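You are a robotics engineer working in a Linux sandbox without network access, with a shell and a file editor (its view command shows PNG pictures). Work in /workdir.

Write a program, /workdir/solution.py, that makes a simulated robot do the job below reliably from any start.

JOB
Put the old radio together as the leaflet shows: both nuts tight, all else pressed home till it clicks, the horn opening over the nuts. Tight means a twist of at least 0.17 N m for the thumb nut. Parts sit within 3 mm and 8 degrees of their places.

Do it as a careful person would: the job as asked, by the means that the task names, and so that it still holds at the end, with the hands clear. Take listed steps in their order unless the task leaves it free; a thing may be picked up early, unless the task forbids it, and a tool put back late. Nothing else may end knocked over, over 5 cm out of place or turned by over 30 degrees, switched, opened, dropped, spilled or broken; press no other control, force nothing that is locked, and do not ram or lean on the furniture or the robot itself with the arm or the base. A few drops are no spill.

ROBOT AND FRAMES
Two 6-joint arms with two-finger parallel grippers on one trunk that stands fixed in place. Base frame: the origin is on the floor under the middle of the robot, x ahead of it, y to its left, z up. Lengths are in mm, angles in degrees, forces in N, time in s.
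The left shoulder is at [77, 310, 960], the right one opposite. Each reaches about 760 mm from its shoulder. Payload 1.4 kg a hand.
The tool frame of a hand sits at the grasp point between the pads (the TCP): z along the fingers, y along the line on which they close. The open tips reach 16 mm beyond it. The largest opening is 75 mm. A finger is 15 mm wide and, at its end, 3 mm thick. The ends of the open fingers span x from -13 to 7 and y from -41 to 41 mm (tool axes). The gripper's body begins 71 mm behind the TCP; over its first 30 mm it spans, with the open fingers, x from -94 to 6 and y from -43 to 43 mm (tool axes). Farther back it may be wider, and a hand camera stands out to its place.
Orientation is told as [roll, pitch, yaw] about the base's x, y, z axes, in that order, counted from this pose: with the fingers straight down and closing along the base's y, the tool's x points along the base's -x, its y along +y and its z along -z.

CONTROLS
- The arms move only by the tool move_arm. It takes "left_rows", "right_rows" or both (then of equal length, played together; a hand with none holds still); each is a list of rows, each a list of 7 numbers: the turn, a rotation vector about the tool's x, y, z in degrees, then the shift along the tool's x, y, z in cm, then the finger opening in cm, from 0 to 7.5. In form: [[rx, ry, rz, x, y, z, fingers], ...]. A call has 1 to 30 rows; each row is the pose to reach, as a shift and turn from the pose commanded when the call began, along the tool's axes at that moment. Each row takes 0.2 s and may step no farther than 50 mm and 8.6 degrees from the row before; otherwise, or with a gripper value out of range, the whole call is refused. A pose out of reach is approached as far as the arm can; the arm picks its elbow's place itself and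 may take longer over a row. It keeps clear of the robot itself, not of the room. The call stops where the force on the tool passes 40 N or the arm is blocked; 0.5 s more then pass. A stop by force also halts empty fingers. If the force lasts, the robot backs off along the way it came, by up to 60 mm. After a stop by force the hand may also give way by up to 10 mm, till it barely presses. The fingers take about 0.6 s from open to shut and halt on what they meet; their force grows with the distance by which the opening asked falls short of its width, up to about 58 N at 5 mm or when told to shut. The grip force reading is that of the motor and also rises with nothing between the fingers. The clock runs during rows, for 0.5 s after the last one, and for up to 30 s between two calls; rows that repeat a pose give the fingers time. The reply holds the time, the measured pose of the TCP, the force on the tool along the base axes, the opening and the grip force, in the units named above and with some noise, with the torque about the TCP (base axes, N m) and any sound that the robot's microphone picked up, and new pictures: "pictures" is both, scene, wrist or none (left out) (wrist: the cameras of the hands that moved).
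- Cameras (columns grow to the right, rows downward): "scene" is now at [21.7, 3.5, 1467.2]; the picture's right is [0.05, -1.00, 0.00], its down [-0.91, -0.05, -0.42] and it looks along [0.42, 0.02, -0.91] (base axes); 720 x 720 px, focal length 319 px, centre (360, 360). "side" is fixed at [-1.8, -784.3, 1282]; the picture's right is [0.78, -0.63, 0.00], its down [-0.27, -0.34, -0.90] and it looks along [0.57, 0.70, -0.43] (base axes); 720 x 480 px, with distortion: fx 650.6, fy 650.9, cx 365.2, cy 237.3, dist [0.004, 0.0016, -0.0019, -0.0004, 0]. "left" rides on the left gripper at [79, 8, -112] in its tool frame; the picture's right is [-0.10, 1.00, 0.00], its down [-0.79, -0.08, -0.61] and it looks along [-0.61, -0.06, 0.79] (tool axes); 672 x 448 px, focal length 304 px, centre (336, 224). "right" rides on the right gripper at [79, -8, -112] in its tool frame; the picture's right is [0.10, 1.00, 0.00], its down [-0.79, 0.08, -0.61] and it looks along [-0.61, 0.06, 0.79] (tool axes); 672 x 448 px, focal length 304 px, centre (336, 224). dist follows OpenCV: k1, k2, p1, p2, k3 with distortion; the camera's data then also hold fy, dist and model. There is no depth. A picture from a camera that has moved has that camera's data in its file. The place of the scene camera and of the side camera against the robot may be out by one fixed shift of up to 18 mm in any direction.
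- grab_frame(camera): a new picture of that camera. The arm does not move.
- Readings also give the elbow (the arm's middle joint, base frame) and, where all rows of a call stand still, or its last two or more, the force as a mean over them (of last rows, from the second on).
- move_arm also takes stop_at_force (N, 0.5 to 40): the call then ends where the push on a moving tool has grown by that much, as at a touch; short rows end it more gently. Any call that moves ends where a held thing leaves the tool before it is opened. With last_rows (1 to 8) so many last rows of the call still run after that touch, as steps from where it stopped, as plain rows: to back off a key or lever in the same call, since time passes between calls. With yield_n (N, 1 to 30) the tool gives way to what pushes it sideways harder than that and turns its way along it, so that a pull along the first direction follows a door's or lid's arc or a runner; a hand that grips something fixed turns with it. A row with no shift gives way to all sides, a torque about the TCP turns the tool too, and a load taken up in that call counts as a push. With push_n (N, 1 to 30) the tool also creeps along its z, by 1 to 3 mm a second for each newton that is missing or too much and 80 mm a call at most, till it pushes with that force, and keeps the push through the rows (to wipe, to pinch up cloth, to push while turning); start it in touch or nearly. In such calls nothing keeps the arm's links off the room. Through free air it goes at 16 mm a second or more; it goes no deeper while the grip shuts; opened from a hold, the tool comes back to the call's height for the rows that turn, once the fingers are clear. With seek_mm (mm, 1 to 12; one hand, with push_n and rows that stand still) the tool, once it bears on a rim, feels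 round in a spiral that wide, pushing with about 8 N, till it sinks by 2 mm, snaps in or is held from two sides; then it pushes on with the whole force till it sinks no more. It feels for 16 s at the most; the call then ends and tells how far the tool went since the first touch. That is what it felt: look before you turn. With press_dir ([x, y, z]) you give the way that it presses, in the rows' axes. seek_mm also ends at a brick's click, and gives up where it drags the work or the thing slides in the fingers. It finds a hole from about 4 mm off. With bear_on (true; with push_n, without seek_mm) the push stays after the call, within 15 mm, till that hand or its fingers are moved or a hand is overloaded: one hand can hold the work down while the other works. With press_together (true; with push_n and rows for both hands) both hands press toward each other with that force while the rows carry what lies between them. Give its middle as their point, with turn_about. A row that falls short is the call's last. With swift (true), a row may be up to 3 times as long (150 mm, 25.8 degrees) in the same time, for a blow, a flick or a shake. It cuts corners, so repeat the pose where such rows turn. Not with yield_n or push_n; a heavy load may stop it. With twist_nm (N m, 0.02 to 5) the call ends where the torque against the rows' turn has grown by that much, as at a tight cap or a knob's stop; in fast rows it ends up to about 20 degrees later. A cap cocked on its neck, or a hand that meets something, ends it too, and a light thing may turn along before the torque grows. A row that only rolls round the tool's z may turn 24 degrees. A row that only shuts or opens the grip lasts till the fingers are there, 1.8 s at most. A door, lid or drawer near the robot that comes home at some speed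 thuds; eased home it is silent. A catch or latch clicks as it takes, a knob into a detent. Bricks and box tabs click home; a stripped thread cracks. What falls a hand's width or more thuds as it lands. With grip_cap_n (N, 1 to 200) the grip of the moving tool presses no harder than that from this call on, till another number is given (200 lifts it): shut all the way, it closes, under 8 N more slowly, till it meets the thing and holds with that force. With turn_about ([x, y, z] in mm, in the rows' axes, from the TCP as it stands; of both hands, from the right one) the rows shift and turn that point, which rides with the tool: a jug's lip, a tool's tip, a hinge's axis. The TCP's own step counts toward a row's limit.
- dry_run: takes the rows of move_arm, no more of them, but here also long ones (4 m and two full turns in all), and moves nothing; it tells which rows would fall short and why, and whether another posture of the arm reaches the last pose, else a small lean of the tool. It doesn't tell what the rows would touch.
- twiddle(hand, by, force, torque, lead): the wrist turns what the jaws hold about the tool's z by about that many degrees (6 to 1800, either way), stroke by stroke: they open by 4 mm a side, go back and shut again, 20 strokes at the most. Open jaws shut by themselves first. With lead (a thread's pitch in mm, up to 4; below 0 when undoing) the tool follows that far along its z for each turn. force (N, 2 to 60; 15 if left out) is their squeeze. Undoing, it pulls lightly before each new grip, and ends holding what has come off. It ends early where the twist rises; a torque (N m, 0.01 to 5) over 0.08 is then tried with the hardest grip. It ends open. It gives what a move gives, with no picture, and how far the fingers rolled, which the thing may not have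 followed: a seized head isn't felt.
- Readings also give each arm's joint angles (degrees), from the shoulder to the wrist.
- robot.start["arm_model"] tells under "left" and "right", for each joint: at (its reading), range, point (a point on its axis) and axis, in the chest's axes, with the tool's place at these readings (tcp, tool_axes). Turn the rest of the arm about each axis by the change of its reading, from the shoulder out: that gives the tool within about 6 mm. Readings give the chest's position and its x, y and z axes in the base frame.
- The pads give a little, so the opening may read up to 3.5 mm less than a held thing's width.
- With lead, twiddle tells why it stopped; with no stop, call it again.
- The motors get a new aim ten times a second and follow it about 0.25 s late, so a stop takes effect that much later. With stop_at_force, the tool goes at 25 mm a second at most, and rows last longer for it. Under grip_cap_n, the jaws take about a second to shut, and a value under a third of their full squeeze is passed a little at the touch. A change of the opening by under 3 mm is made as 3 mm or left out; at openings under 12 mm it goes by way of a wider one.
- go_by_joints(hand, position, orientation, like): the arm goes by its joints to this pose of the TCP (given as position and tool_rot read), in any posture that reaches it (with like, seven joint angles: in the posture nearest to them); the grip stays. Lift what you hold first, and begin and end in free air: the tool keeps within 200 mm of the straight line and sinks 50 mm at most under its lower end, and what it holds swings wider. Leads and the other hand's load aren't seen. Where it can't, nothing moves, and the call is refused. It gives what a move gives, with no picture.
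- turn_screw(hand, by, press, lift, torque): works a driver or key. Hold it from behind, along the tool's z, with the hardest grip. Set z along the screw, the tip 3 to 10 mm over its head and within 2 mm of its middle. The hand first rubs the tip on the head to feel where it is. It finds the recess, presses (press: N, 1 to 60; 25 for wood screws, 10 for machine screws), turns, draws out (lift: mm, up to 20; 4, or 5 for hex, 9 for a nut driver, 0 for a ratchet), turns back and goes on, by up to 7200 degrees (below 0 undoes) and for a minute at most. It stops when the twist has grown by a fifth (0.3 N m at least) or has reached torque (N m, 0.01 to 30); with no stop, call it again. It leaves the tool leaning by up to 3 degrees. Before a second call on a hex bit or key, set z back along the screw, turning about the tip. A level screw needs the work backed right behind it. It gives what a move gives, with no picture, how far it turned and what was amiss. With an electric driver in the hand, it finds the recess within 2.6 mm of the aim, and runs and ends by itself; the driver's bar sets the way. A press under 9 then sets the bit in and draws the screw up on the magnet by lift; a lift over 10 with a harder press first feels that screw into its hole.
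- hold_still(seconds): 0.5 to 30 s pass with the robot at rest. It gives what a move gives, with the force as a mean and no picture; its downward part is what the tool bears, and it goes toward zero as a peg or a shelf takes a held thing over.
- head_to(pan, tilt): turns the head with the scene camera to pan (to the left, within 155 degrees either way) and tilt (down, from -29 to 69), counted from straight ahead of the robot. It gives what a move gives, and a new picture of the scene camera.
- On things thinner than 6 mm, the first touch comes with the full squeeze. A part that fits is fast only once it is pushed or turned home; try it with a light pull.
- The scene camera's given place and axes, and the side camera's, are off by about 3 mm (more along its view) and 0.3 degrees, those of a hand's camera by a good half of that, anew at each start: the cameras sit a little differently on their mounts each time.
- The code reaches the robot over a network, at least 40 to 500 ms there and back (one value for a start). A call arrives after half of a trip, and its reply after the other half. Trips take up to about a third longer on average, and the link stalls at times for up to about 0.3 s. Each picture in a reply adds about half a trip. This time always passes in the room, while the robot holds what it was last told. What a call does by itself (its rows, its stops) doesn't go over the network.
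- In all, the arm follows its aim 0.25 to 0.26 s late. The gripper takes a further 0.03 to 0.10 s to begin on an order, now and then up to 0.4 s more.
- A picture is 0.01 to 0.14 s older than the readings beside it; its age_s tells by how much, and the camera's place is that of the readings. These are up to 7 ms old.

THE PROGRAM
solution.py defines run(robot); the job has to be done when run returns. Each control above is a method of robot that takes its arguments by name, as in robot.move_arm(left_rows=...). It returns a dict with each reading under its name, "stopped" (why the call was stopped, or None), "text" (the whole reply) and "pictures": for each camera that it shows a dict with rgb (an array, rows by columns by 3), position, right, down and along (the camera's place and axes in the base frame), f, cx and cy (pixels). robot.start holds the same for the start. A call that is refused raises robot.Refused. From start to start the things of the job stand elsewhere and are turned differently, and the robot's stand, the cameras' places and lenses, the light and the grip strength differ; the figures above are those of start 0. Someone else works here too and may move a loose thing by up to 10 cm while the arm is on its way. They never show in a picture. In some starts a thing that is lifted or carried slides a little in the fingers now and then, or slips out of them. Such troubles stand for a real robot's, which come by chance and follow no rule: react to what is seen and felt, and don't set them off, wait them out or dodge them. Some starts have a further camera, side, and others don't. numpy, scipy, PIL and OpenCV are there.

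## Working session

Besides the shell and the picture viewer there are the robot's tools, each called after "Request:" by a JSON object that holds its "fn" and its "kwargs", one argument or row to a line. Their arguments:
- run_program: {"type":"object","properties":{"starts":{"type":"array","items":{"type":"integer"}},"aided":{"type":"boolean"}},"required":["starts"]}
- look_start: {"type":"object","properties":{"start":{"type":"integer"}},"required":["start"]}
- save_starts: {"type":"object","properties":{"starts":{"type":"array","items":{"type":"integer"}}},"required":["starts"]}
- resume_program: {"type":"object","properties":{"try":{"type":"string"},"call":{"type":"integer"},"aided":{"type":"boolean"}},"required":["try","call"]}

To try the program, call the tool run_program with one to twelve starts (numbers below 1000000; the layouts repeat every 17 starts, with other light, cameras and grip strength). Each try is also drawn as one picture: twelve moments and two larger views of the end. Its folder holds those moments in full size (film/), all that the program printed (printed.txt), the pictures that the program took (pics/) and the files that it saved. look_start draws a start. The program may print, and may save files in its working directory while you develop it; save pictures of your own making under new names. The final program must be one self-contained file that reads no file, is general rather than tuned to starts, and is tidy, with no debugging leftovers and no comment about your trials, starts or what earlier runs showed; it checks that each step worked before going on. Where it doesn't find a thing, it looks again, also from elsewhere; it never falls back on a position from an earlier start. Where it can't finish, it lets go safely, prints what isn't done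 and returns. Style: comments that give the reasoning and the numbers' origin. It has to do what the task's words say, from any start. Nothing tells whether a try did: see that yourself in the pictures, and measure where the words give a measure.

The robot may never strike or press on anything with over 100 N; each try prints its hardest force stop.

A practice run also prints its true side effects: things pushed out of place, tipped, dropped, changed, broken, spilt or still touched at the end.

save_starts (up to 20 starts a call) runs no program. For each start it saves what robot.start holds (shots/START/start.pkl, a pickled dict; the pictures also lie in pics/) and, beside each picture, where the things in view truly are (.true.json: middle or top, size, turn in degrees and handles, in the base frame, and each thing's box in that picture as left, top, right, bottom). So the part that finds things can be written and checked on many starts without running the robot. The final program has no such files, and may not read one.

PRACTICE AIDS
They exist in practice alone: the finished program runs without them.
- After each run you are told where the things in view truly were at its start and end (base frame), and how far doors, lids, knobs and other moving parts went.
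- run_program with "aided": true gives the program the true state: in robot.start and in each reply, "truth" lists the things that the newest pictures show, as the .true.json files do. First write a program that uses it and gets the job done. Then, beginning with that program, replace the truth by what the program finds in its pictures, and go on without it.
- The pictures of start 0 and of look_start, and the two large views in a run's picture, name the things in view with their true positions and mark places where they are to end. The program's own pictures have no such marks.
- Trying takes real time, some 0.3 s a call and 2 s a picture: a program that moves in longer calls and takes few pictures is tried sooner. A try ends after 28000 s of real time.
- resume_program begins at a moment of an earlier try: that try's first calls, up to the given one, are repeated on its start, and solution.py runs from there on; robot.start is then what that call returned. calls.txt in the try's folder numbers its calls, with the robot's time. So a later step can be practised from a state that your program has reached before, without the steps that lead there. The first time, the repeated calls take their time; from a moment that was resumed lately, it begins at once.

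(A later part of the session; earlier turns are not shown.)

```bash
cd /workdir; cat src/e_bench.py
```

```text
# ---------------------------------------------------------------------------------------------
# What is known of the table and all on it, and how the cameras keep that up to date.
# ---------------------------------------------------------------------------------------------

class Thing:
    """T: its pose while it lies loose and is not lost. place: its pose in the cabinet.

    known:    where it was last laid down or seen from close by.
    mistakes: points at which the head camera took something else for it.
    lost:     where it fell from the fingers, till it has been set right again.
    turned:   for a nut, by how many degrees it has gone down its thread.
    """

    def __init__(self, kind):
        self.kind = kind
        self.T = self.place = self.known = self.lost = None
        self.mistakes, self.turned = [], 0

    @property
    def middle(self):
        return carry(self.T, self.kind.shape.middle)


def clash(shape, T, other, at):
    """Whether two things would share so much room that one of them must be a mistake."""
    return max(shape.sunk(other, inv(T) @ at), other.sunk(shape, inv(at) @ T)) > 0.2


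def ranked(fits):
    return sorted(fits, key=lambda fit: -fit[0])


def best_of(fits):
    return ranked(fits)[0]


def sight_lines(marks, eyes):
    shares = np.linspace(0.04, 0.85, 24)[:, None]
    return (1 - shares) * marks[..., None, :] + shares * eyes[:, None, None]


def levelled(T):
    return swing(T[:3, 2], Z, T[:3, 3]) @ T


class Bench:
    def __init__(self):
        self.things = [Thing(kind) for kind in PARTS + [HOLDER]]
        self.cabinet = self.table = self.wall = self.rim = None
        # The head camera's error, its picture from before anything fell, and what is new since.
        self.head_error, self.before, self.news = pose(), None, []

    def pose_of(self, thing):
        return thing.T if thing.place is None else self.cabinet @ thing.place

    def standing(self, skip=None, sure=False):
        """The shape and pose of all that is about, or only of what was seen from close by."""
        return [(CABINET, self.cabinet)] + [
            (thing.kind.shape, self.pose_of(thing)) for thing in self.things
            if thing is not skip and self.pose_of(thing) is not None
            and (not sure or thing.place is not None or thing.T is thing.known)]

    def neighbours(self, thing, within):
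        """The loose things that lie within about so many mm of this one, the nearest first."""
        def apart(other):
            points = carry(inv(thing.T) @ other.T, other.kind.shape.sparse)
            return thing.kind.shape.quick_distance(points).min()

        others = [other for other in self.things if other is not thing and other.T is not None]
        return sorted([other for other in others if apart(other) < within], key=apart)

    def clearance(self, centres, radii, skip=None, table_grace=0):
        """The least room, up to 30 mm, that each set of balls has."""
        points = centres.reshape(-1, 3)
        radii = np.broadcast_to(radii, centres.shape[:-1]).ravel()
        x, z = points[:, 0], points[:, 2] - self.table
        # The leaflet leans back by 16 degrees; the robot's own stand ends at about x = 130.
        near = np.minimum.reduce([z + table_grace, 0.96 * (self.wall + 0.28 * z - x),
                                  np.maximum(x - 140, points[:, 2] - 1050)]) - radii
        low = np.flatnonzero(z - radii < 280)
        points, radii = points[low], radii[low]
        # A thing may well still be where it was, though the head camera no longer makes it out.
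        doubts = [(thing.kind.shape, thing.known) for thing in self.things
                  if thing is not skip and thing.known is not None and thing.known is not thing.T]
        for shape, T in self.standing(skip) + doubts:
            ends = carry(T, grid(*zip(shape.low, shape.high)))
            close = np.arange(len(low))
            for k in (1, 0, 2):
                off = np.abs(points[close, k] - ends[:, k].mean()) - np.ptp(ends[:, k]) / 2
                close = close[off < radii[close] + 30]
            if len(close):
                room = shape.quick_distance(carry(inv(T), points[close])) - radii[close]
                near[low[close]] = np.minimum(near[low[close]], room)
        return np.minimum(near.reshape(centres.shape[:-1]).min(-1), 30)

    def hidden(self, marks, eyes, skip=None):
        """For each eye and each of its marks, whether something stands in the line of sight."""
        return self.clearance(sight_lines(marks, eyes), 0, skip, table_grace=99) < 1

    def inland(self, points):
        """How far the points lie inside the table's rim."""
        return -(points[..., :2] @ self.rim[:, :2].T + self.rim[:, 2]).max(-1)

    def bare_table(self, eye):
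        """Points of the table that nothing should hide from `eye`."""
        points = grid(range(200, int(self.wall), 12), range(-700, 700, 12), [self.table])
        points = points[self.inland(points) > 15]
        rising = (eye - points) / np.maximum(eye[2] - points[:, 2:], 1)
        rays = points[:, None] + np.array([5, 30, 60])[:, None] * rising[:, None]
        return points[self.clearance(rays, 0, table_grace=99) > 10]

    def grounds(self, view):
        """Which pixels look onto the table, and which onto the panel."""
        pixels = np.stack(np.meshgrid(*map(np.arange, view.free.shape[::-1])), -1)
        below = view.on_level(pixels, self.table)
        on_panel = carry(inv(self.cabinet), view.on_level(pixels, self.cabinet[2, 3]))
        on_panel = (np.abs(on_panel[..., :2]) < (84, 174)).all(-1) & (view.eye[2] > self.cabinet[2, 3])
        return (self.inland(below) > 0) & (below[..., 0] < self.wall - 5) & ~on_panel, on_panel

    @staticmethod
    def mute_greys(view, on_table, on_panel):
        """Floor, leaflet and panel are grey like some of the parts: there only hues count."""
        view.evidence = view.evidence.copy()
        grey = on_panel & (view.tone[..., 2] < -0.3) | ~on_table & ~on_panel
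        for colour in (BLACK, CHROME, CREAM, BROWN, PINE):
            view.evidence[colour][grey] = np.minimum(view.evidence[colour][grey], 0)

    # ----- The head camera sees the whole table, to some 3 mm.

    def first_sight(self, picture):
        """Finds the cabinet, and from it the table. Tells whether that worked."""
        view = View(picture)
        ahead = np.array([520, 0, 800])
        view.read_colours(grid(range(330, 650, 15), range(-450, 450, 15), [740]))
        T, slide = view.match(CABINET, shift(ahead) @ turn(Z, np.arange(0, 360, 6)), 260, 8)[:2]
        T = view.slid(CABINET, T, slide, "level")
        T, slide = view.match(CABINET, T @ turn(Z, grid((0, 180), range(-4, 5, 2)).sum(1)), 15, 2.5)[:2]
        T = view.slid(CABINET, T, slide, "level")
        T, found, _ = view.fit(CABINET, T, T, (0.3, 0.3, 2, 10, 10, 20), [2] * 4 + [1] * 5)
        TRACE("first sight", found)
        if found < 0.5:
            return False
        # The cabinet stands level, which takes the tilt out of the camera's given pose.
        self.cabinet, self.head_error = levelled(T), levelled(T) @ inv(T)
        self.table = self.cabinet[2, 3] - PANEL_HEIGHT
        # The leaflets stand 30 to 50 mm behind the cabinet; from there on all is out of bounds.
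        self.wall = self.cabinet[0, 3] + CABINET.high[0] + 30
        view.T = self.head_error @ view.T
        points = grid(range(100, 1000, 5), range(-1000, 1000, 5), [self.table])
        wood = view.at(view.evidence[WOOD], view.project(points)[0]).reshape(180, -1) > -0.5
        patches = ndimage.label(ndimage.binary_opening(wood, iterations=2))[0].ravel()
        # A row of parts may cut the wood in two, so all patches near the cabinet belong to it.
        near = patches[CABINET.distance(carry(inv(self.cabinet), points)) < 120]
        self.rim = ConvexHull(points[np.isin(patches, near[near > 0]), :2]).equations
        return True

    def survey(self, picture):
        """Finds the cabinet and all loose things anew."""
        view = View(picture)
        view.T = self.head_error @ view.T
        view.read_colours(self.bare_table(view.eye))
        T, slide = view.match(CABINET, self.cabinet @ turn(Z, np.arange(-24, 25, 3)), 130, 4)[:2]
        T = view.slid(CABINET, T, slide, "level")
        T, found, _ = view.fit(CABINET, T, T, (0.01, 0.01, 2, 5, 5, 0.01), [2, 2, 1.5, 1, 1])
        # The arms are calibrated on the cabinet's first pose, so only a real move counts.
        moved = carry(T, CABINET.sparse) - carry(self.cabinet, CABINET.sparse)
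        if found > 0.45 and np.abs(moved).max() > 3:
            self.cabinet = T
        self.find_things(view, [thing for thing in self.things if thing.place is None])
        if all(thing.lost is None for thing in self.things):
            self.before = view.rgb
        self.news = self.changes(view)

    def changes(self, view):
        """Points where something has turned up that no known thing accounts for.

        A fallen part may show none of its colours, as when its brass mirrors the dark panel.
        """
        on_table, on_panel = self.grounds(view)
        change = np.abs(view.rgb - self.before).max(2) > 8 + 0.08 * self.before.max(2)
        change &= on_panel | on_table & (view.evidence[WOOD] < -0.5)
        for shape, T in self.standing()[1:]:
            change &= ~view.covered(shape, carry(T, shape.points), 5)
        blobs, count = ndimage.label(ndimage.binary_dilation(change, iterations=4))
        points = []
        for pixels in (np.argwhere(change & (blobs == k + 1)) for k in range(count)):
            if len(pixels) >= 12:
                level = self.table + PANEL_HEIGHT * np.median(on_panel[tuple(pixels.T)]).round()
                points.append(view.on_level(pixels.mean(0)[::-1], level + 8) - 8 * Z)
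        return points

    def find_things(self, view, things):
        """Looks for these things all over the table and the panel."""
        view.hide(CABINET, carry(self.cabinet, CABINET.points[CABINET.colours != PANEL]), 2)
        for thing in self.things:
            if thing not in things and self.pose_of(thing) is not None:
                view.hide(thing.kind.shape, carry(self.pose_of(thing), thing.kind.shape.points), 3)
        on_table, on_panel = self.grounds(view)
        view.read_colours(self.bare_table(view.eye), view.wood, on_table)
        self.mute_greys(view, on_table, on_panel)
        levels = np.where(on_panel, self.cabinet[2, 3], np.where(on_table, self.table, np.nan))
        # Large things of a plain colour first: a nut would fit into the brass of any of them.
        order = [HORN, GREEN_COIL, BLUE_COIL, RED_VALVE, GOLD_VALVE, LINK, SILVER_VALVE, BROWN_KNOB,
                 CREAM_KNOB, NUT, HOLDER]
        # What still lies where it did comes before all that, so that no twin is taken for it.
        sought = [thing for thing in things if not self.stayed(view, thing)]
        for thing in things:
            if thing in sought:
                thing.T = None
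            else:
                view.hide(thing.kind.shape, carry(thing.T, thing.kind.shape.points), 0)
        for thing in sorted(sought, key=lambda thing: order.index(thing.kind)):
            thing.T = self.search(view, thing, levels)
            if thing.T is not None:
                view.hide(thing.kind.shape, carry(thing.T, thing.kind.shape.points), 0)

    @staticmethod
    def stayed(view, thing):
        if thing.T is None:
            return False
        _, slide, _, share = view.match(thing.kind.shape, [thing.T], 6)
        if share > 0.55 and np.abs(slide).max() > 2:
            thing.T = view.slid(thing.kind.shape, thing.T, slide, "level")
        return share > 0.55

    def search(self, view, thing, levels):
        """The pose of the best match for a thing, or None."""
        kind, shape = thing.kind, thing.kind.shape
        signs = np.maximum(view.evidence[kind.colour], 0) * view.free * np.isfinite(levels)
        signs = cv2.GaussianBlur(signs, (0, 0), 3)
        peaks = np.argwhere((signs == ndimage.maximum_filter(signs, 17)) & (signs > 0.1))
        peaks = peaks[np.argsort(-signs[tuple(peaks.T)])]
        mark = shape.points[shape.colours == kind.colour].mean(0)
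        matches = []
        peaks = [peak for peak in peaks if np.isfinite(levels[tuple(peak)])]
        for v, u in peaks[:16 // len(kind.rests)]:
            for k, rest in enumerate(kind.rests):
                poses = kind.lying(levels[v, u] * Z, 15, [rest])
                poses = shift([view.on_level((u, v), p[2]) - p for p in carry(poses, mark)]) @ poses
                for some in np.array_split(poses, len(poses) // 7 + 1):
                    T, slide, score, _ = view.match(shape, some, 25 + shape.radius / 4)
                    odds = 1 if k < kind.usual else 0.6
                    matches.append((score * odds, view.slid(shape, T, slide, "level"), odds))
        best, tried = (0, None), []
        for _, T, odds in ranked(matches):
            ends = carry(T, [shape.middle, shape.middle + 20 * Z])
            if (len(tried) == 7 or any(np.abs(ends - other).max() < 6 for other in tried)
                    or any(np.abs(ends[0] - point).max() < 20 for point in thing.mistakes)):
                continue
            tried.append(ends)
            T, slide, score, share = view.match(shape, self.turned(kind, T, range(-9, 10, 3)), 5)
            T = view.slid(shape, T, slide, "level")
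            T, found, _ = view.fit(shape, T, shift(carry(T, shape.middle)), (0.01, 0.01, 2, 2, 2, 0.01),
                                   (1, 1, 0.8))
            score *= (0.2 + found) * odds
            if share > 0.4 and score > best[0]:
                if not any(clash(shape, T, *other) for other in self.standing()[1:]):
                    best = (score, T)
        return best[1]

    @staticmethod
    def turned(kind, T, degrees):
        if kind.round and abs(T[2, 2]) > 0.99:
            return T[None]
        return turn(Z, np.array(degrees), carry(T, kind.shape.middle)) @ T

    # ----- The hand cameras see to some tenths of a mm.

    def look(self, arm):
        """A view of the hand's camera, without the fingers."""
        view = View(arm.picture(), arm.camera(arm.q))
        for hull in hand_hulls(arm.opening):
            view.hide_hull(carry(arm.tool(), hull), 2)
        view.read_colours(self.bare_table(view.eye), arm.wood, self.without(view, arm).free)
        arm.wood = view.wood
        TRACE("look", self, arm)
        return view

    def without(self, view, arm, shape=None, T=None):
        """The view less what the arm holds, and less all that may hide some of `shape` at T."""
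        view = copy.copy(view)
        view.free = view.free.copy()
        if arm.held and arm.held.kind.shape is not shape:
            held = arm.held.kind.shape
            view.hide(held, carry(arm.part, held.points), 2)
        if shape:
            middle, points = carry(T, shape.middle), carry(T, shape.points)
            # What is lower than this hides too little of it to matter.
            lowest, depth = min(middle[2] - 4, points[:, 2].min() + 12), view.project(middle)[1]
            if shape is CABINET:
                lowest, depth = T[2, 3] + 1, np.inf
            elif self.level(middle) > self.table:
                view.hide_sunk(shape, T, self.cabinet[2, 3] - 3, 0)
            for other, at in self.standing():
                if other is not shape or np.linalg.norm(at[:3, 3] - T[:3, 3]) > 1:
                    points = carry(at, other.points)
                    if other is CABINET:
                        # Its near wall lies behind what leans on it; only the far ones tell.
                        points = points[((points - view.eye) @ at[:3, :3] * other.normals).sum(1) > 0]
                    view.hide(other, points[points[:, 2] > lowest], 1.5, depth)
        return view

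    def only_for(self, view, arm, thing, T):
        """The view with just those pixels and colours left that tell of a thing near T."""
        shape = thing.kind.shape
        view = self.without(view, arm, shape, T)
        self.mute_greys(view, *self.grounds(view))
        # Brass that faces the camera squarely glares white.
        glare = view.tone[..., 2] > 0.25
        view.evidence[BRASS][glare] = np.maximum(view.evidence[BRASS][glare], 0)
        for other, at in self.standing(thing, sure=True):
            # A colour tells nothing where it would show without the thing, as at its own socket.
            for colour in np.intersect1d(other.colours, shape.colours):
                behind = view.covered(other, carry(at, other.points[other.colours == colour]), 2)
                view.evidence[colour][behind] = np.minimum(view.evidence[colour][behind], 0)
        return view

    def find_cabinet(self, view, arm, degrees):
        """The cabinet's pose as a hand sees it whose camera may point so many degrees wrong.

        Gives also the share of its edges found and the fit's weight, in the camera's axes.
        """
        view, T = self.without(view, arm, CABINET, self.cabinet), self.cabinet
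        for spread, reach, grain in [(degrees, 20, 5), (degrees / 4, 8, 2.5)][int(degrees < 1):]:
            turns = turn(grid(*[(-spread, 0, spread)] * 3) @ view.T[:3, :3].T, 1, view.eye)
            T = view.slid(CABINET, *view.match(CABINET, turns @ T, reach + 3 * spread, grain)[:2], "swung")
        return view.fit(CABINET, T, view.T, [degrees] * 3 + [4 * degrees] * 3,
                        (4, 4, 3, 3, 2, 2, 1.5, 1.5, 1, 1, 0.8, 0.8))

    def find_socket(self, view, arm, at):
        """The cabinet's pose as seen close by, true above all at its point `at`; or None."""
        clear = self.without(view, arm, CABINET, self.cabinet)

        def settled(T):
            T, found, _ = clear.fit(CABINET, T, T @ shift(at), (0.4, 0.4, 1, 3, 3, 2),
                                    (3, 3, 2, 2, 1.5, 1, 1, 0.8))
            return found, T

        # The arm is good to 5 mm, and a ring's inner edge is only that far from its outer one.
        fits = [settled(self.cabinet)]
        if fits[0][0] < 0.86:
            fits += [settled(T) for T in shift(grid(*[(-2.5, 2.5)] * 3)) @ self.cabinet]
        for reach in (8, 25):
            if best_of(fits)[0] < 0.6:
                turns = turn(Z, np.linspace(-reach, reach, 9) / 4, carry(self.cabinet, at))
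                T, slide = clear.match(CABINET, turns @ self.cabinet, reach, 2)[:2]
                fits.append(settled(clear.slid(CABINET, T, slide, "level")))
        found, T = best_of(fits)
        TRACE("socket", clear, CABINET, T, found)
        return T if found > 0.5 else None

    def find_loose(self, view, arm, thing, thorough):
        """Finds how a thing lies that is known to some 20 mm. Tells whether it was found.

        Unless `thorough`, the pose that it was thought to have is good enough if it fits well.
        """
        kind, shape, view = thing.kind, thing.kind.shape, self.only_for(view, arm, thing, thing.T)

        def settled(T, spread, odds=1.0):
            T, score = view.hunt(shape, T, shift(carry(T, shape.middle)), spread)
            T, found, _ = view.fit(shape, T, shift(carry(T, shape.middle)),
                                   np.minimum(spread, (1, 1, 1, 0.7, 0.7, 0.7)), (1, 1, 0.8))
            # What would be mostly hidden can be imagined anywhere.
            shown = view.at(view.free, view.project(carry(T, shape.sparse))[0]).mean()
            odds *= self.odds(thing, T) * np.interp(shown, (0.3, 0.6), (0, 1))
            TRACE("loose", view, shape, T, found, score, odds)
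            return max(score, 0) * (0.3 + found) * odds, found, T

        def guesses(rests, step):
            """For each rest and each sixth of a turn the pose whose colours match best."""
            middle, matches = carry(best_of(fits)[2], shape.middle), []
            for rest in rests:
                poses = kind.lying([*middle[:2], self.level(middle)], step, [rest])
                for some in np.array_split(poses, max(len(poses) * step // 60, 1)):
                    T, slide, score, _ = view.match(shape, some, 25)
                    T = view.slid(shape, T, slide, "level")
                    matches.append((score * self.odds(thing, T), T))
            return [T for _, T in ranked(matches)]

        # The head camera is good to 6 mm.
        fits = [settled(thing.T, (0.3, 0.3, 6, 6, 6, 0.3))]
        if thorough or fits[0][1] < 0.75:
            for k, rest in enumerate(kind.rests):
                usual = k < kind.usual or thing.lost is not None
                for T in guesses([rest], 10)[:6 if usual and thorough else 2]:
                    fits.append(settled(T, (0.3, 0.3, 5, 4, 4, 0.3), 0.9 if usual else 0.75))
        if best_of(fits)[1] < 0.85:
            # It may lie with an end on a neighbour.
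            fits += [settled(T, (8, 8, 4, 4, 4, 5), 0.8) for _, _, T in ranked(fits)[:4 if thorough else 1]]
        if thorough and best_of(fits)[1] < kind.least + 0.15:
            for T in guesses(kind.leans, 20)[:12:2]:
                fits.append(settled(settled(T, (12, 12, 10, 5, 5, 6))[2], (4, 4, 4, 2, 2, 4), 0.7))
        score, found, T = best_of(fits)
        if found < kind.least or score < 12:
            return False
        thing.T = thing.known = T
        return True

    def odds(self, thing, T):
        """How likely a pose is by the room that it would share with what is known to be there."""
        odds, seats = 1.0, [self.cabinet @ seat for kind, seat in zip(PARTS, SEATS) if kind is thing.kind]
        if T[2, 2] > 0.97 and any(np.linalg.norm((T - seat)[:3, 3]) < 10 for seat in seats):
            return odds
        for other, at in self.standing(thing, sure=True):
            depth = -other.quick_distance(carry(inv(at) @ T, thing.kind.shape.sparse)).min()
            odds *= np.interp(depth, (4, 8), (1, 0 if other is CABINET else 0.5))
        return odds

    def confirm(self, view, arm, thing):
        """Corrects the pose of a thing that has been seen from close by. Tells whether it fits."""
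        shape, view = thing.kind.shape, self.only_for(view, arm, thing, thing.T)
        frame, fits = shift(thing.middle), []
        # Two views of a hand's camera agree within 2 mm, but a lean hardly shows from above.
        for spread in (None, (0.3, 0.3, 1.5, 2, 2, 1.5), (4, 4, 3, 3, 3, 3)):
            if fits and best_of(fits)[1] > 0.8:
                break
            T = view.hunt(shape, thing.T, frame, spread)[0] if spread else thing.T
            T, found, _ = view.fit(shape, T, frame, (0.5, 0.5, 1, 1.5, 1.5, 1.5),
                                   (1, 1, 0.8) if spread else (3, 3, 2, 2, 1.5, 1, 1, 0.8))
            TRACE("loose", view, shape, T, found)
            fits.append((found - 0.03 * len(fits) ** 2, found, T))
        _, found, T = best_of(fits)
        if found > thing.kind.least:
            thing.T = thing.known = T
        return found > thing.kind.least

    def level(self, point):
        """The height of what lies under a point: the panel or the table."""
        over = (np.abs(carry(inv(self.cabinet), point)[:2]) < (80, 170)).all()
        return self.table + PANEL_HEIGHT * over

    def find_held(self, view, arm):
        """Corrects the held part's pose in the hand. Gives the share of its edges found."""
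        shape, tool = arm.held.kind.shape, arm.tool()
        view = self.only_for(view, arm, arm.held, arm.part)
        pinch = tool @ shift(5 * Z)

        def settled(T, spread):
            T, found, _ = view.fit(shape, T, pinch, spread, (2, 1.5, 1, 1, 0.8))
            score = view.weigh(shape, T, pose()[None])[0]
            TRACE("held", view, shape, T, found, score)
            return score, found, T

        firm = (1, 1.5, 1, 1, 0.5, 1)
        score, found, T = settled(tool @ arm.anchor, firm)
        if found < 0.8 and arm.opening > 45:
            # Only a coil's ring is that wide, and it can roll between the pads.
            for rolled in [settled(T @ turn(X, roll, 51 * Z), firm) for roll in (-4, 4, -8, 8)]:
                if rolled[0] > score and rolled[1] > found + 0.06:
                    score, found, T = rolled
                    arm.anchor = inv(tool) @ T
        if found < 0.8:
            # Between flat pads it can only slide along them or swivel about the closing line.
            slid = settled(view.hunt(shape, T, pinch, (2, 10, 2, 4, 0.7, 4))[0], [0.7] * 6)
            if slid[0] > score + 0.1 * abs(score) + 2 and slid[1] > found + 0.08:
                _, found, T = slid
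                TRACE("slid", inv(tool @ arm.anchor) @ T)
                arm.anchor = inv(tool) @ T
        arm.grip = inv(tool) @ T
        return found

    def find_horn(self, views, arm):
        """The held horn's pose from views that the other hand took of it and of its socket."""
        shape, T, pinch = HORN.shape, arm.part, arm.tool()
        for view in views:
            view.hide_sunk(shape, T, self.cabinet[2, 3] + 1, 1)
            self.mute_greys(view, *self.grounds(view))
        for spread in ((3, 4, 3, 2.5, 2.5, 2.5), [1] * 6):
            T = views[0].hunt(shape, T, pinch, spread, views[1:])[0]

        def settled(T, spread):
            shares, weight = [], 0
            for view in views * 2:
                T, found, weight = view.fit(shape, T, T, spread, (1.5, 1, 0.8), weight)
                shares.append(found)
            TRACE("horns", views, shape, T, shares[-2:])
            return shares[-2:], T

        # The whole shape gives its lean, but where the plug is the plug itself tells best.
        whole, T = settled(T, (2, 2, 2, 4, 4, 4))
        for view in views:
            view.free &= view.covered(shape, carry(T, shape.points[shape.points[:, 2] < 40]), 4)
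        plug, better = settled(T, (0.01, 0.01, 0.01, 2, 2, 2))
        return better if min(plug) > 0.35 else T if np.mean(whole) > 0.5 else None
```

```bash
cd /workdir; cat src/f_plan.py
```

```text
# ---------------------------------------------------------------------------------------------
# Planning: which hand takes a part how, whether it has to be laid down on the way, and by which
# route the arm goes. Costs are in no unit; laying a part down and taking it again counts 5.
# ---------------------------------------------------------------------------------------------

# The fingers open this much wider than the part, come from this far back along their own line,
# and a part is lifted or lowered straight by this much.
ROOM, STAND_OFF, LIFT = 14, 55, 35
# To let go of a part that sits in its place, less will do.
RELEASE = 6

# One carry of a thing: by which arm and grip, from which pose to which, and whether that is its seat.
Move = namedtuple("Move", "thing arm grip start end final")


def keep_sound_grips(kind):
    """Drops the grips in which, or on the way to which, the hand meets the part elsewhere."""
    def room(gaps, off):
        centres = carry(kind.grips @ shift(off), hand_at(gaps))
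        near = kind.shape.quick_distance(centres.reshape(-1, 3)).reshape(centres.shape[:2])
        return (near - HAND_BALLS[:, 3]).min(1)

    sound = room(kind.widths + 1, 0 * X) > -0.6
    if kind in (GREEN_COIL, BLUE_COIL):
        # A coil's ring stands out beyond its base, so a hand that is a little off would catch it.
        sound &= np.minimum(room(kind.widths + 5, 3 * X), room(kind.widths + 5, -3 * X)) > -0.6
    for back in range(0, STAND_OFF, 9):
        sound &= room(kind.widths + ROOM, -back * Z) > 2.5
    kind.grips, kind.widths, kind.costs = kind.grips[sound], kind.widths[sound], kind.costs[sound]


for _kind in set(PARTS):
    keep_sound_grips(_kind)


def squared(kind, T):
    """The same pose of a round part, spun so that its y axis is level if it lies."""
    if not kind.round or abs(T[2, 2]) > 0.9:
        return T
    return T @ turn(Z, np.degrees(np.arctan2(T[2, 1], T[2, 0])))


def too_high(kind):
    """The grips that cannot press the horn home: pushed at from so high up, it tips."""
    return (kind.grips[:, 2, 3] > 60) & (kind is HORN)


def reach_cost(arm, tools, back=STAND_OFF):
    """How hard it is for the arm to be at these poses, above them and back from them."""
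    q = np.array([arm.joints(T) for T in (tools, shift(LIFT * Z) @ tools, tools @ shift(-back * Z))])
    slack = arm.slack(q).min(0)
    # How many mm the arm could still stretch: near its full length a degree is worth very little.
    spare = 2 * UPPER_ARM * (1 - np.cos(np.radians(q[..., 2].min(0) - STRETCHED) / 2))
    costs = 2.5 * np.exp(-np.maximum(slack, 0) / 6) + 3 * np.exp(-spare / 10)
    return np.where(slack > 0, costs, np.inf)


def room_cost(bench, arm, thing, tools, widths, room, back, table_grace):
    """How near the hand comes to other things at these poses and on its way there and back."""
    stages = [(tools @ shift(-way * Z), widths + room, way / 8) for way in back * np.r_[0, 0.2, 0.5, 1]]
    stages += [(shift(way * Z) @ tools, widths, way / 8) for way in (0, LIFT / 2, LIFT)]
    near = np.min([bench.clearance(*arm.balls(arm.joints(T), gap), thing, table_grace) - spare
                   for T, gap, spare in stages], 0)
    return np.where(near > 1, 8 / np.maximum(near, 1), np.inf)


def table_grips(kind, T, level):
    """The spins and grips by which a part that lies like T can be taken, with their costs."""
    spins, grips = grid(range(len(kind.spins)), range(len(kind.grips))).astype(int).T
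    tools = T @ kind.spins[spins] @ kind.grips[grips]
    some = tools[:, 2, 2] < 0.2
    spins, grips, tools = spins[some], grips[some], tools[some]
    heights = carry(tools, hand_at(kind.widths[grips] + ROOM))[..., 2] - HAND_BALLS[:, 3] - level
    height, camera = heights.min(1), carry(tools, (79, 0, -112))[:, 2] - level
    # Pads that close aslant shove the part, and a camera near the table sees depths badly.
    costs = (np.minimum((tools[:, 2, 1] / 0.2) ** 2, 2.5) + np.maximum(90 - camera, 0) / 40
             + 4 / np.maximum(height, 1) + kind.costs[grips])
    return spins[height > 0], grips[height > 0], costs[height > 0]


class Stop:
    """A pose at which a part is taken or left, and for each hand and grip the best way to."""

    def __init__(self, T, grip_count):
        self.T, self.checked = T, False
        self.costs, self.spins = np.full((2, grip_count), np.inf), np.zeros((2, grip_count), int)

    def note(self, hand, spins, grips, costs):
        self.costs[hand] = np.inf
        order = np.argsort(-costs)
        self.costs[hand, grips[order]], self.spins[hand, grips[order]] = costs[order], spins[order]


class Planner:
    def __init__(self, bench, arms):
        self.bench, self.arms, self.random = bench, arms, np.random.default_rng(0)

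    def weigh(self, arm, thing, T, spins, grips, costs, room=ROOM, back=STAND_OFF):
        tools = T @ thing.kind.spins[spins] @ thing.kind.grips[grips]
        costs = costs + reach_cost(arm, tools, back)
        some = np.isfinite(costs)
        if some.any():
            costs[some] += room_cost(self.bench, arm, thing, tools[some],
                                     thing.kind.widths[grips[some]], room, back, 30 * (room == ROOM))
        return costs

    def on_table(self, thing, T):
        kind = thing.kind
        stop = Stop(squared(kind, T), len(kind.grips))
        # If it seems to lie in the table, it is the table's height that is out.
        level = min(self.bench.level(carry(T, kind.shape.middle)), carry(T, kind.shape.points)[:, 2].min())
        spins, grips, costs = table_grips(kind, stop.T, level)
        for hand, arm in enumerate(self.arms):
            stop.note(hand, spins, grips, self.weigh(arm, thing, stop.T, spins, grips, costs))
        stop.checked = True
        return stop

    def at_seat(self, thing, T, room=RELEASE, back=30):
        kind = thing.kind
        stop = Stop(T, len(kind.grips))
        spins, grips = grid(range(len(kind.spins)), range(len(kind.grips))).astype(int).T
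        # The camera has to see the panel from above.
        camera = T @ kind.spins[spins] @ kind.grips[grips] @ self.arms[0].mount
        height = camera[:, 2, 3] - self.bench.cabinet[2, 3]
        base = kind.costs[grips] + np.where(height > 15, np.maximum(70 - height, 0) / 30, np.inf)
        if kind is HORN:
            base += 3 * too_high(kind)[grips]
        else:
            # The picture ends 36 degrees from its middle, and the socket should lie well in it.
            _, down, along = carry(inv(camera), T[:3, 3]).T
            base += np.maximum(np.degrees(np.arctan2(np.abs(down), along)) - 26, 0) / 3
            # Nor should the parts that are in place already hide it.
            marks = np.c_[T[:2, 3] + grid((-9, 9), (-9, 9)), [self.bench.cabinet[2, 3] + 17] * 4]
            some = np.isfinite(base)
            base[some] += 6 * self.bench.hidden(marks, camera[some, :3, 3] + 10 * Z, thing).mean(1)
        for hand, arm in enumerate(self.arms):
            if kind is NUT:
                costs = self.weigh(arm, thing, T, spins, grips, base, RELEASE, 0)
                costs = stroke_costs(costs.reshape(len(kind.spins), -1)).ravel()
            else:
                costs = self.weigh(arm, thing, T, spins, grips, base, room, back)
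                # The joints need room to wind up for the push, and the less of that the better.
                some = np.isfinite(costs)
                tools = T @ kind.spins[spins[some]] @ kind.grips[grips[some]]
                q, thrust = arm.joints(tools), unit(T[:3, 3] - tools[:, :3, 3]) if kind is HORN else -Z
                gently = too_high(kind)[grips[some], None] | (kind is LINK)
                wound = arm.wound(q, np.where(gently, 6, 21) * thrust)
                # At 20 degrees a wrist joint counts as blocked.
                most = np.abs(wound - q).max(1)
                costs[some] += most / 20 + np.maximum(most - 15, 0) / 2 + np.maximum(-arm.slack(wound), 0)
            stop.note(hand, spins, grips, costs)
        return stop

    def spare_places(self, thing, rests, away_from=None):
        """Stops on the free table, weighed by reach alone as yet."""
        bench, kind, stops = self.bench, thing.kind, []
        spots = grid(range(250, int(bench.wall), 40), range(-560, 561, 40), [bench.table])
        spots = spots[bench.inland(spots) > 45]
        if away_from:
            spots = spots[np.linalg.norm(spots - away_from.middle, axis=1) > 110 + kind.shape.radius]
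        for rest in rests:
            poses = (shift(spots)[:, None] @ kind.lying((0, 0, 0), 20, [rest])).reshape(-1, 4, 4)
            poses = poses @ inv(rest) @ squared(kind, rest)
            outline = kind.shape.sparse[::len(kind.shape.sparse) // 40 + 1]
            room = bench.clearance(carry(poses, outline), 0, thing, table_grace=99)
            poses, room = poses[room > 16], room[room > 16]
            spins, grips, base = table_grips(kind, squared(kind, rest), 0)
            least = np.full(len(kind.grips), np.inf)
            np.minimum.at(least, grips, base)
            spins, grips, base = [a[base < least[grips] + 0.3] for a in (spins, grips, base)]
            tools = poses[:, None] @ (kind.spins[spins] @ kind.grips[grips])
            new = [Stop(T, len(kind.grips)) for T in poses]
            # What slips from the fingers near the table's rim goes over it; what stands tall tips.
            risk = (30 / room + np.maximum(130 - bench.inland(poses[:, :3, 3]), 0) / 40
                    + max(carry(rest, kind.shape.middle)[2] - 60, 0) / 8)
            for hand, arm in enumerate(self.arms):
                costs = base + reach_cost(arm, tools) + risk[:, None]
                for stop, row in zip(new, costs):
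                    stop.note(hand, spins, grips, row)
            stops += new
        return stops

    def best_move(self, thing, costs, first, last, final):
        """The move from one stop to another by the hand and grip that cost least; or None."""
        if costs.min() == np.inf:
            return None
        hand, grip = np.unravel_index(costs.argmin(), costs.shape)
        start, end = [stop.T @ thing.kind.spins[stop.spins[hand, grip]] for stop in (first, last)]
        TRACE("plan", thing, hand, grip, costs.min(), first.costs[hand, grip], last.costs[hand, grip], final)
        return Move(thing, self.arms[hand], grip, start, end, final)

    def resting_place(self, arm):
        """Poses of part and tool to lay the held part down as it sits in the fingers; or None."""
        thing = copy.copy(arm.held)
        thing.kind = kind = copy.copy(thing.kind)
        kind.grips, kind.widths, kind.costs = inv(arm.grip)[None], np.array([arm.opening]), np.zeros(1)
        hand, at = self.arms.index(arm), arm.part[:3, 3]

        def cost(stop):
            return stop.costs[hand, 0] + np.linalg.norm(stop.T[:3, 3] - at) / 150

        stops = sorted(self.spare_places(thing, kind.rests[:kind.usual if thing.lost is None else None]), key=cost)
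        stop = min([self.on_table(thing, stop.T) for stop in stops[:30]], key=cost, default=None)
        if stop is None or cost(stop) == np.inf:
            return None
        end = stop.T @ kind.spins[stop.spins[hand, 0]]
        return end, end @ kind.grips[0]

    def next_move(self, thing, shunned, away_from=None):
        """The first move of the cheapest way to the thing's seat, or None.

        shunned:   an extra cost for each hand and grip, for those that went wrong before.
        away_from: another thing; this one is then only to be moved out of that one's way.
        """
        kind, seat = thing.kind, self.bench.cabinet @ SEATS[self.bench.things.index(thing)]
        first, last = self.on_table(thing, thing.T), self.at_seat(thing, seat)
        take, fit = first.costs + shunned, last.costs + shunned
        best, target = take + fit + (np.inf if away_from else 0), last
        stops, tipped = [], []
        if 9 < best.min() and take.min() < np.inf:
            # What has fallen over may have to lie on its side once more before it is right again.
            tilt = angle(thing.T[:3, 2], Z) * (kind.rests[0][2, 2] > 0.99)
            fallen = thing.lost is not None or tilt > 25
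            stops = self.spare_places(thing, kind.rests[:None if fallen else kind.usual], away_from)
            # Near the table a hand turns a low part by some 80 degrees at the most. So it may be
            # set down askew, as nearly upright as can be, to topple on from there.
            tipped = self.spare_places(thing, [kind.posed(turn(X, left)) for left in tilt - np.arange(40, 91, 10)
                                               if left > 0], away_from)
        if stops or tipped:
            hopes = np.r_[[np.nan] * len(stops), [15 + angle(stop.T[:3, 2], Z) / 3 for stop in tipped]]
            stops, firm = stops + tipped, np.isnan(hopes)
            costs = np.array([stop.costs for stop in stops])
            for _ in range(200):
                # What it costs from each spare place on, directly or by way of one more.
                direct = np.where(firm, (costs + fit).min((1, 2)), hopes)
                onward = 5 + (costs + direct[:, None, None]).min(0)
                rest = np.where(firm, np.minimum(direct, (costs + onward).min((1, 2))), hopes)
                total = take + 5 + costs + rest[:, None, None]
                k = total.min((1, 2)).argmin()
                if total[k].min() >= best.min():
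                    break
                used = [k]
                if rest[k] < direct[k]:
                    hand, grip = np.unravel_index((costs[k] + onward).argmin(), onward.shape)
                    used.append((costs[:, hand, grip] + direct).argmin())
                if all(stops[i].checked for i in used):
                    best, target = total[k], stops[k]
                    break
                for i in used:
                    if not stops[i].checked:
                        stops[i] = self.on_table(thing, stops[i].T)
                        costs[i] = np.maximum(costs[i], stops[i].costs)
        return self.best_move(thing, best, first, target, target is last)

    def seated_move(self, thing, shunned):
        """The best grip on a part that is in its place but has yet to be turned or pressed home."""
        stop = self.at_seat(thing, self.bench.cabinet @ thing.place, ROOM, STAND_OFF)
        return self.best_move(thing, stop.costs + 2 * shunned + 10 * too_high(thing.kind), stop, stop, True)

    def hindrances(self, thing):
        """The neighbours without which the thing would be much easier to take, the worst first."""
        def cost_without(others):
            poses = [(other.T, other.known) for other in others]
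            for other in others:
                other.T = other.known = None
            cost = self.on_table(thing, thing.T).costs.min()
            for other, (T, known) in zip(others, poses):
                other.T, other.known = T, known
            return cost

        others = [other for other in self.bench.neighbours(thing, 90) if other.kind is not HOLDER]
        now, costs = cost_without([]), {other: cost_without([other]) for other in others}
        helpful = sorted([other for other in others if costs[other] < now - 5], key=costs.get)
        # It may take more than one to free it.
        return helpful or (others if now == np.inf and cost_without(others) < now else [])

    def other(self, arm):
        return self.arms[arm is self.arms[0]]

    def apart(self, arm, centres, radii):
        """The least room that each set of balls has from the other arm and its load."""
        other = self.other(arm)
        if other.away:
            return np.full(centres.shape[:-2], np.inf)
        balls, sizes = other.balls(other.q, other.opening)
        room = cdist(centres.reshape(-1, 3), balls[sizes > 8]) - sizes[sizes > 8]
        room = room.min(1)
        if other.held:
            load = other.held.kind.shape.quick_distance(carry(inv(other.part), centres.reshape(-1, 3)))
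            room = np.minimum(room, load)
        return (room.reshape(centres.shape[:-1]) - radii).min(-1)

    def route(self, arm, goal, spare=0):
        """Joint angles on a clear way to `goal`: the straight one, bent as little as needs be."""
        start = arm.q
        share = (1 - np.cos(np.linspace(0, np.pi, 36))) / 2
        straight = start + share[:, None] * (goal - start)
        waves = np.sin(np.pi * np.outer(share, (1, 2, 3))) / (1, 2, 4)

        def shortfall(paths):
            centres, radii = arm.balls(paths, arm.gap, arm.held is not None)
            room = np.minimum(self.bench.clearance(centres, radii + spare, arm.held),
                              self.apart(arm, centres, radii + 10))
            gone = np.linalg.norm(centres - centres[:, :1], axis=-1).max(-1)
            left = np.linalg.norm(centres - centres[:, -1:], axis=-1).max(-1)
            # Near its ends the way need not be freer than they are.
            wanted = np.minimum(np.minimum(room[:, :1] + 0.12 * gone, room[:, -1:] + 0.12 * left), 24)
            slack = arm.slack(paths)
            tight = np.minimum(np.minimum(slack[:, :1], slack[:, -1:]), 2) - slack
            return np.maximum(wanted - 2 - room, 0).max(1) + np.maximum(tight, 0).max(1)

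        bend, worst = np.zeros((3, 6)), shortfall(straight[None])[0]
        for attempt in range(25):
            if worst == 0:
                break
            bends = bend + self.random.normal(0, 1, (16, 3, 6)) * (4, 5, 5, 6, 6, 8)
            if attempt == 0:
                # Drawing back the shoulder and raising the forearm lifts the hand.
                bends[:] = 0
                bends[:, 0, 1:4] = grid((0, -6, -14, -26), (0, -6, -14, -26)) @ [[1, 0, 0.5], [0, 1, -0.5]]
            short = shortfall(straight + waves @ bends)
            k = np.argmin(short + 0.01 * np.abs(bends).sum((1, 2)))
            if short[k] < worst:
                bend, worst = bends[k], short[k]
        if worst > 6:
            raise Setback("no clear way for the arm")
        return straight + waves @ bend


def stroke_costs(costs):
    """For a nut the costs by spin and grip go by how far the hand can then turn it clockwise."""
    free, run = np.isfinite(costs), np.zeros(costs.shape)
    worst, going = np.where(free, costs, 0), free
    for steps in range(1, 13):
        going = going & np.roll(free, steps, 0)
        run, worst = run + going, np.where(going, np.maximum(worst, np.roll(costs, steps, 0)), worst)
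    # Spins are 15 degrees apart, the nut's flats 45.
    return np.where(run >= 3, 0.3 * worst + 6 / np.maximum(run // 3, 1), np.inf)
```

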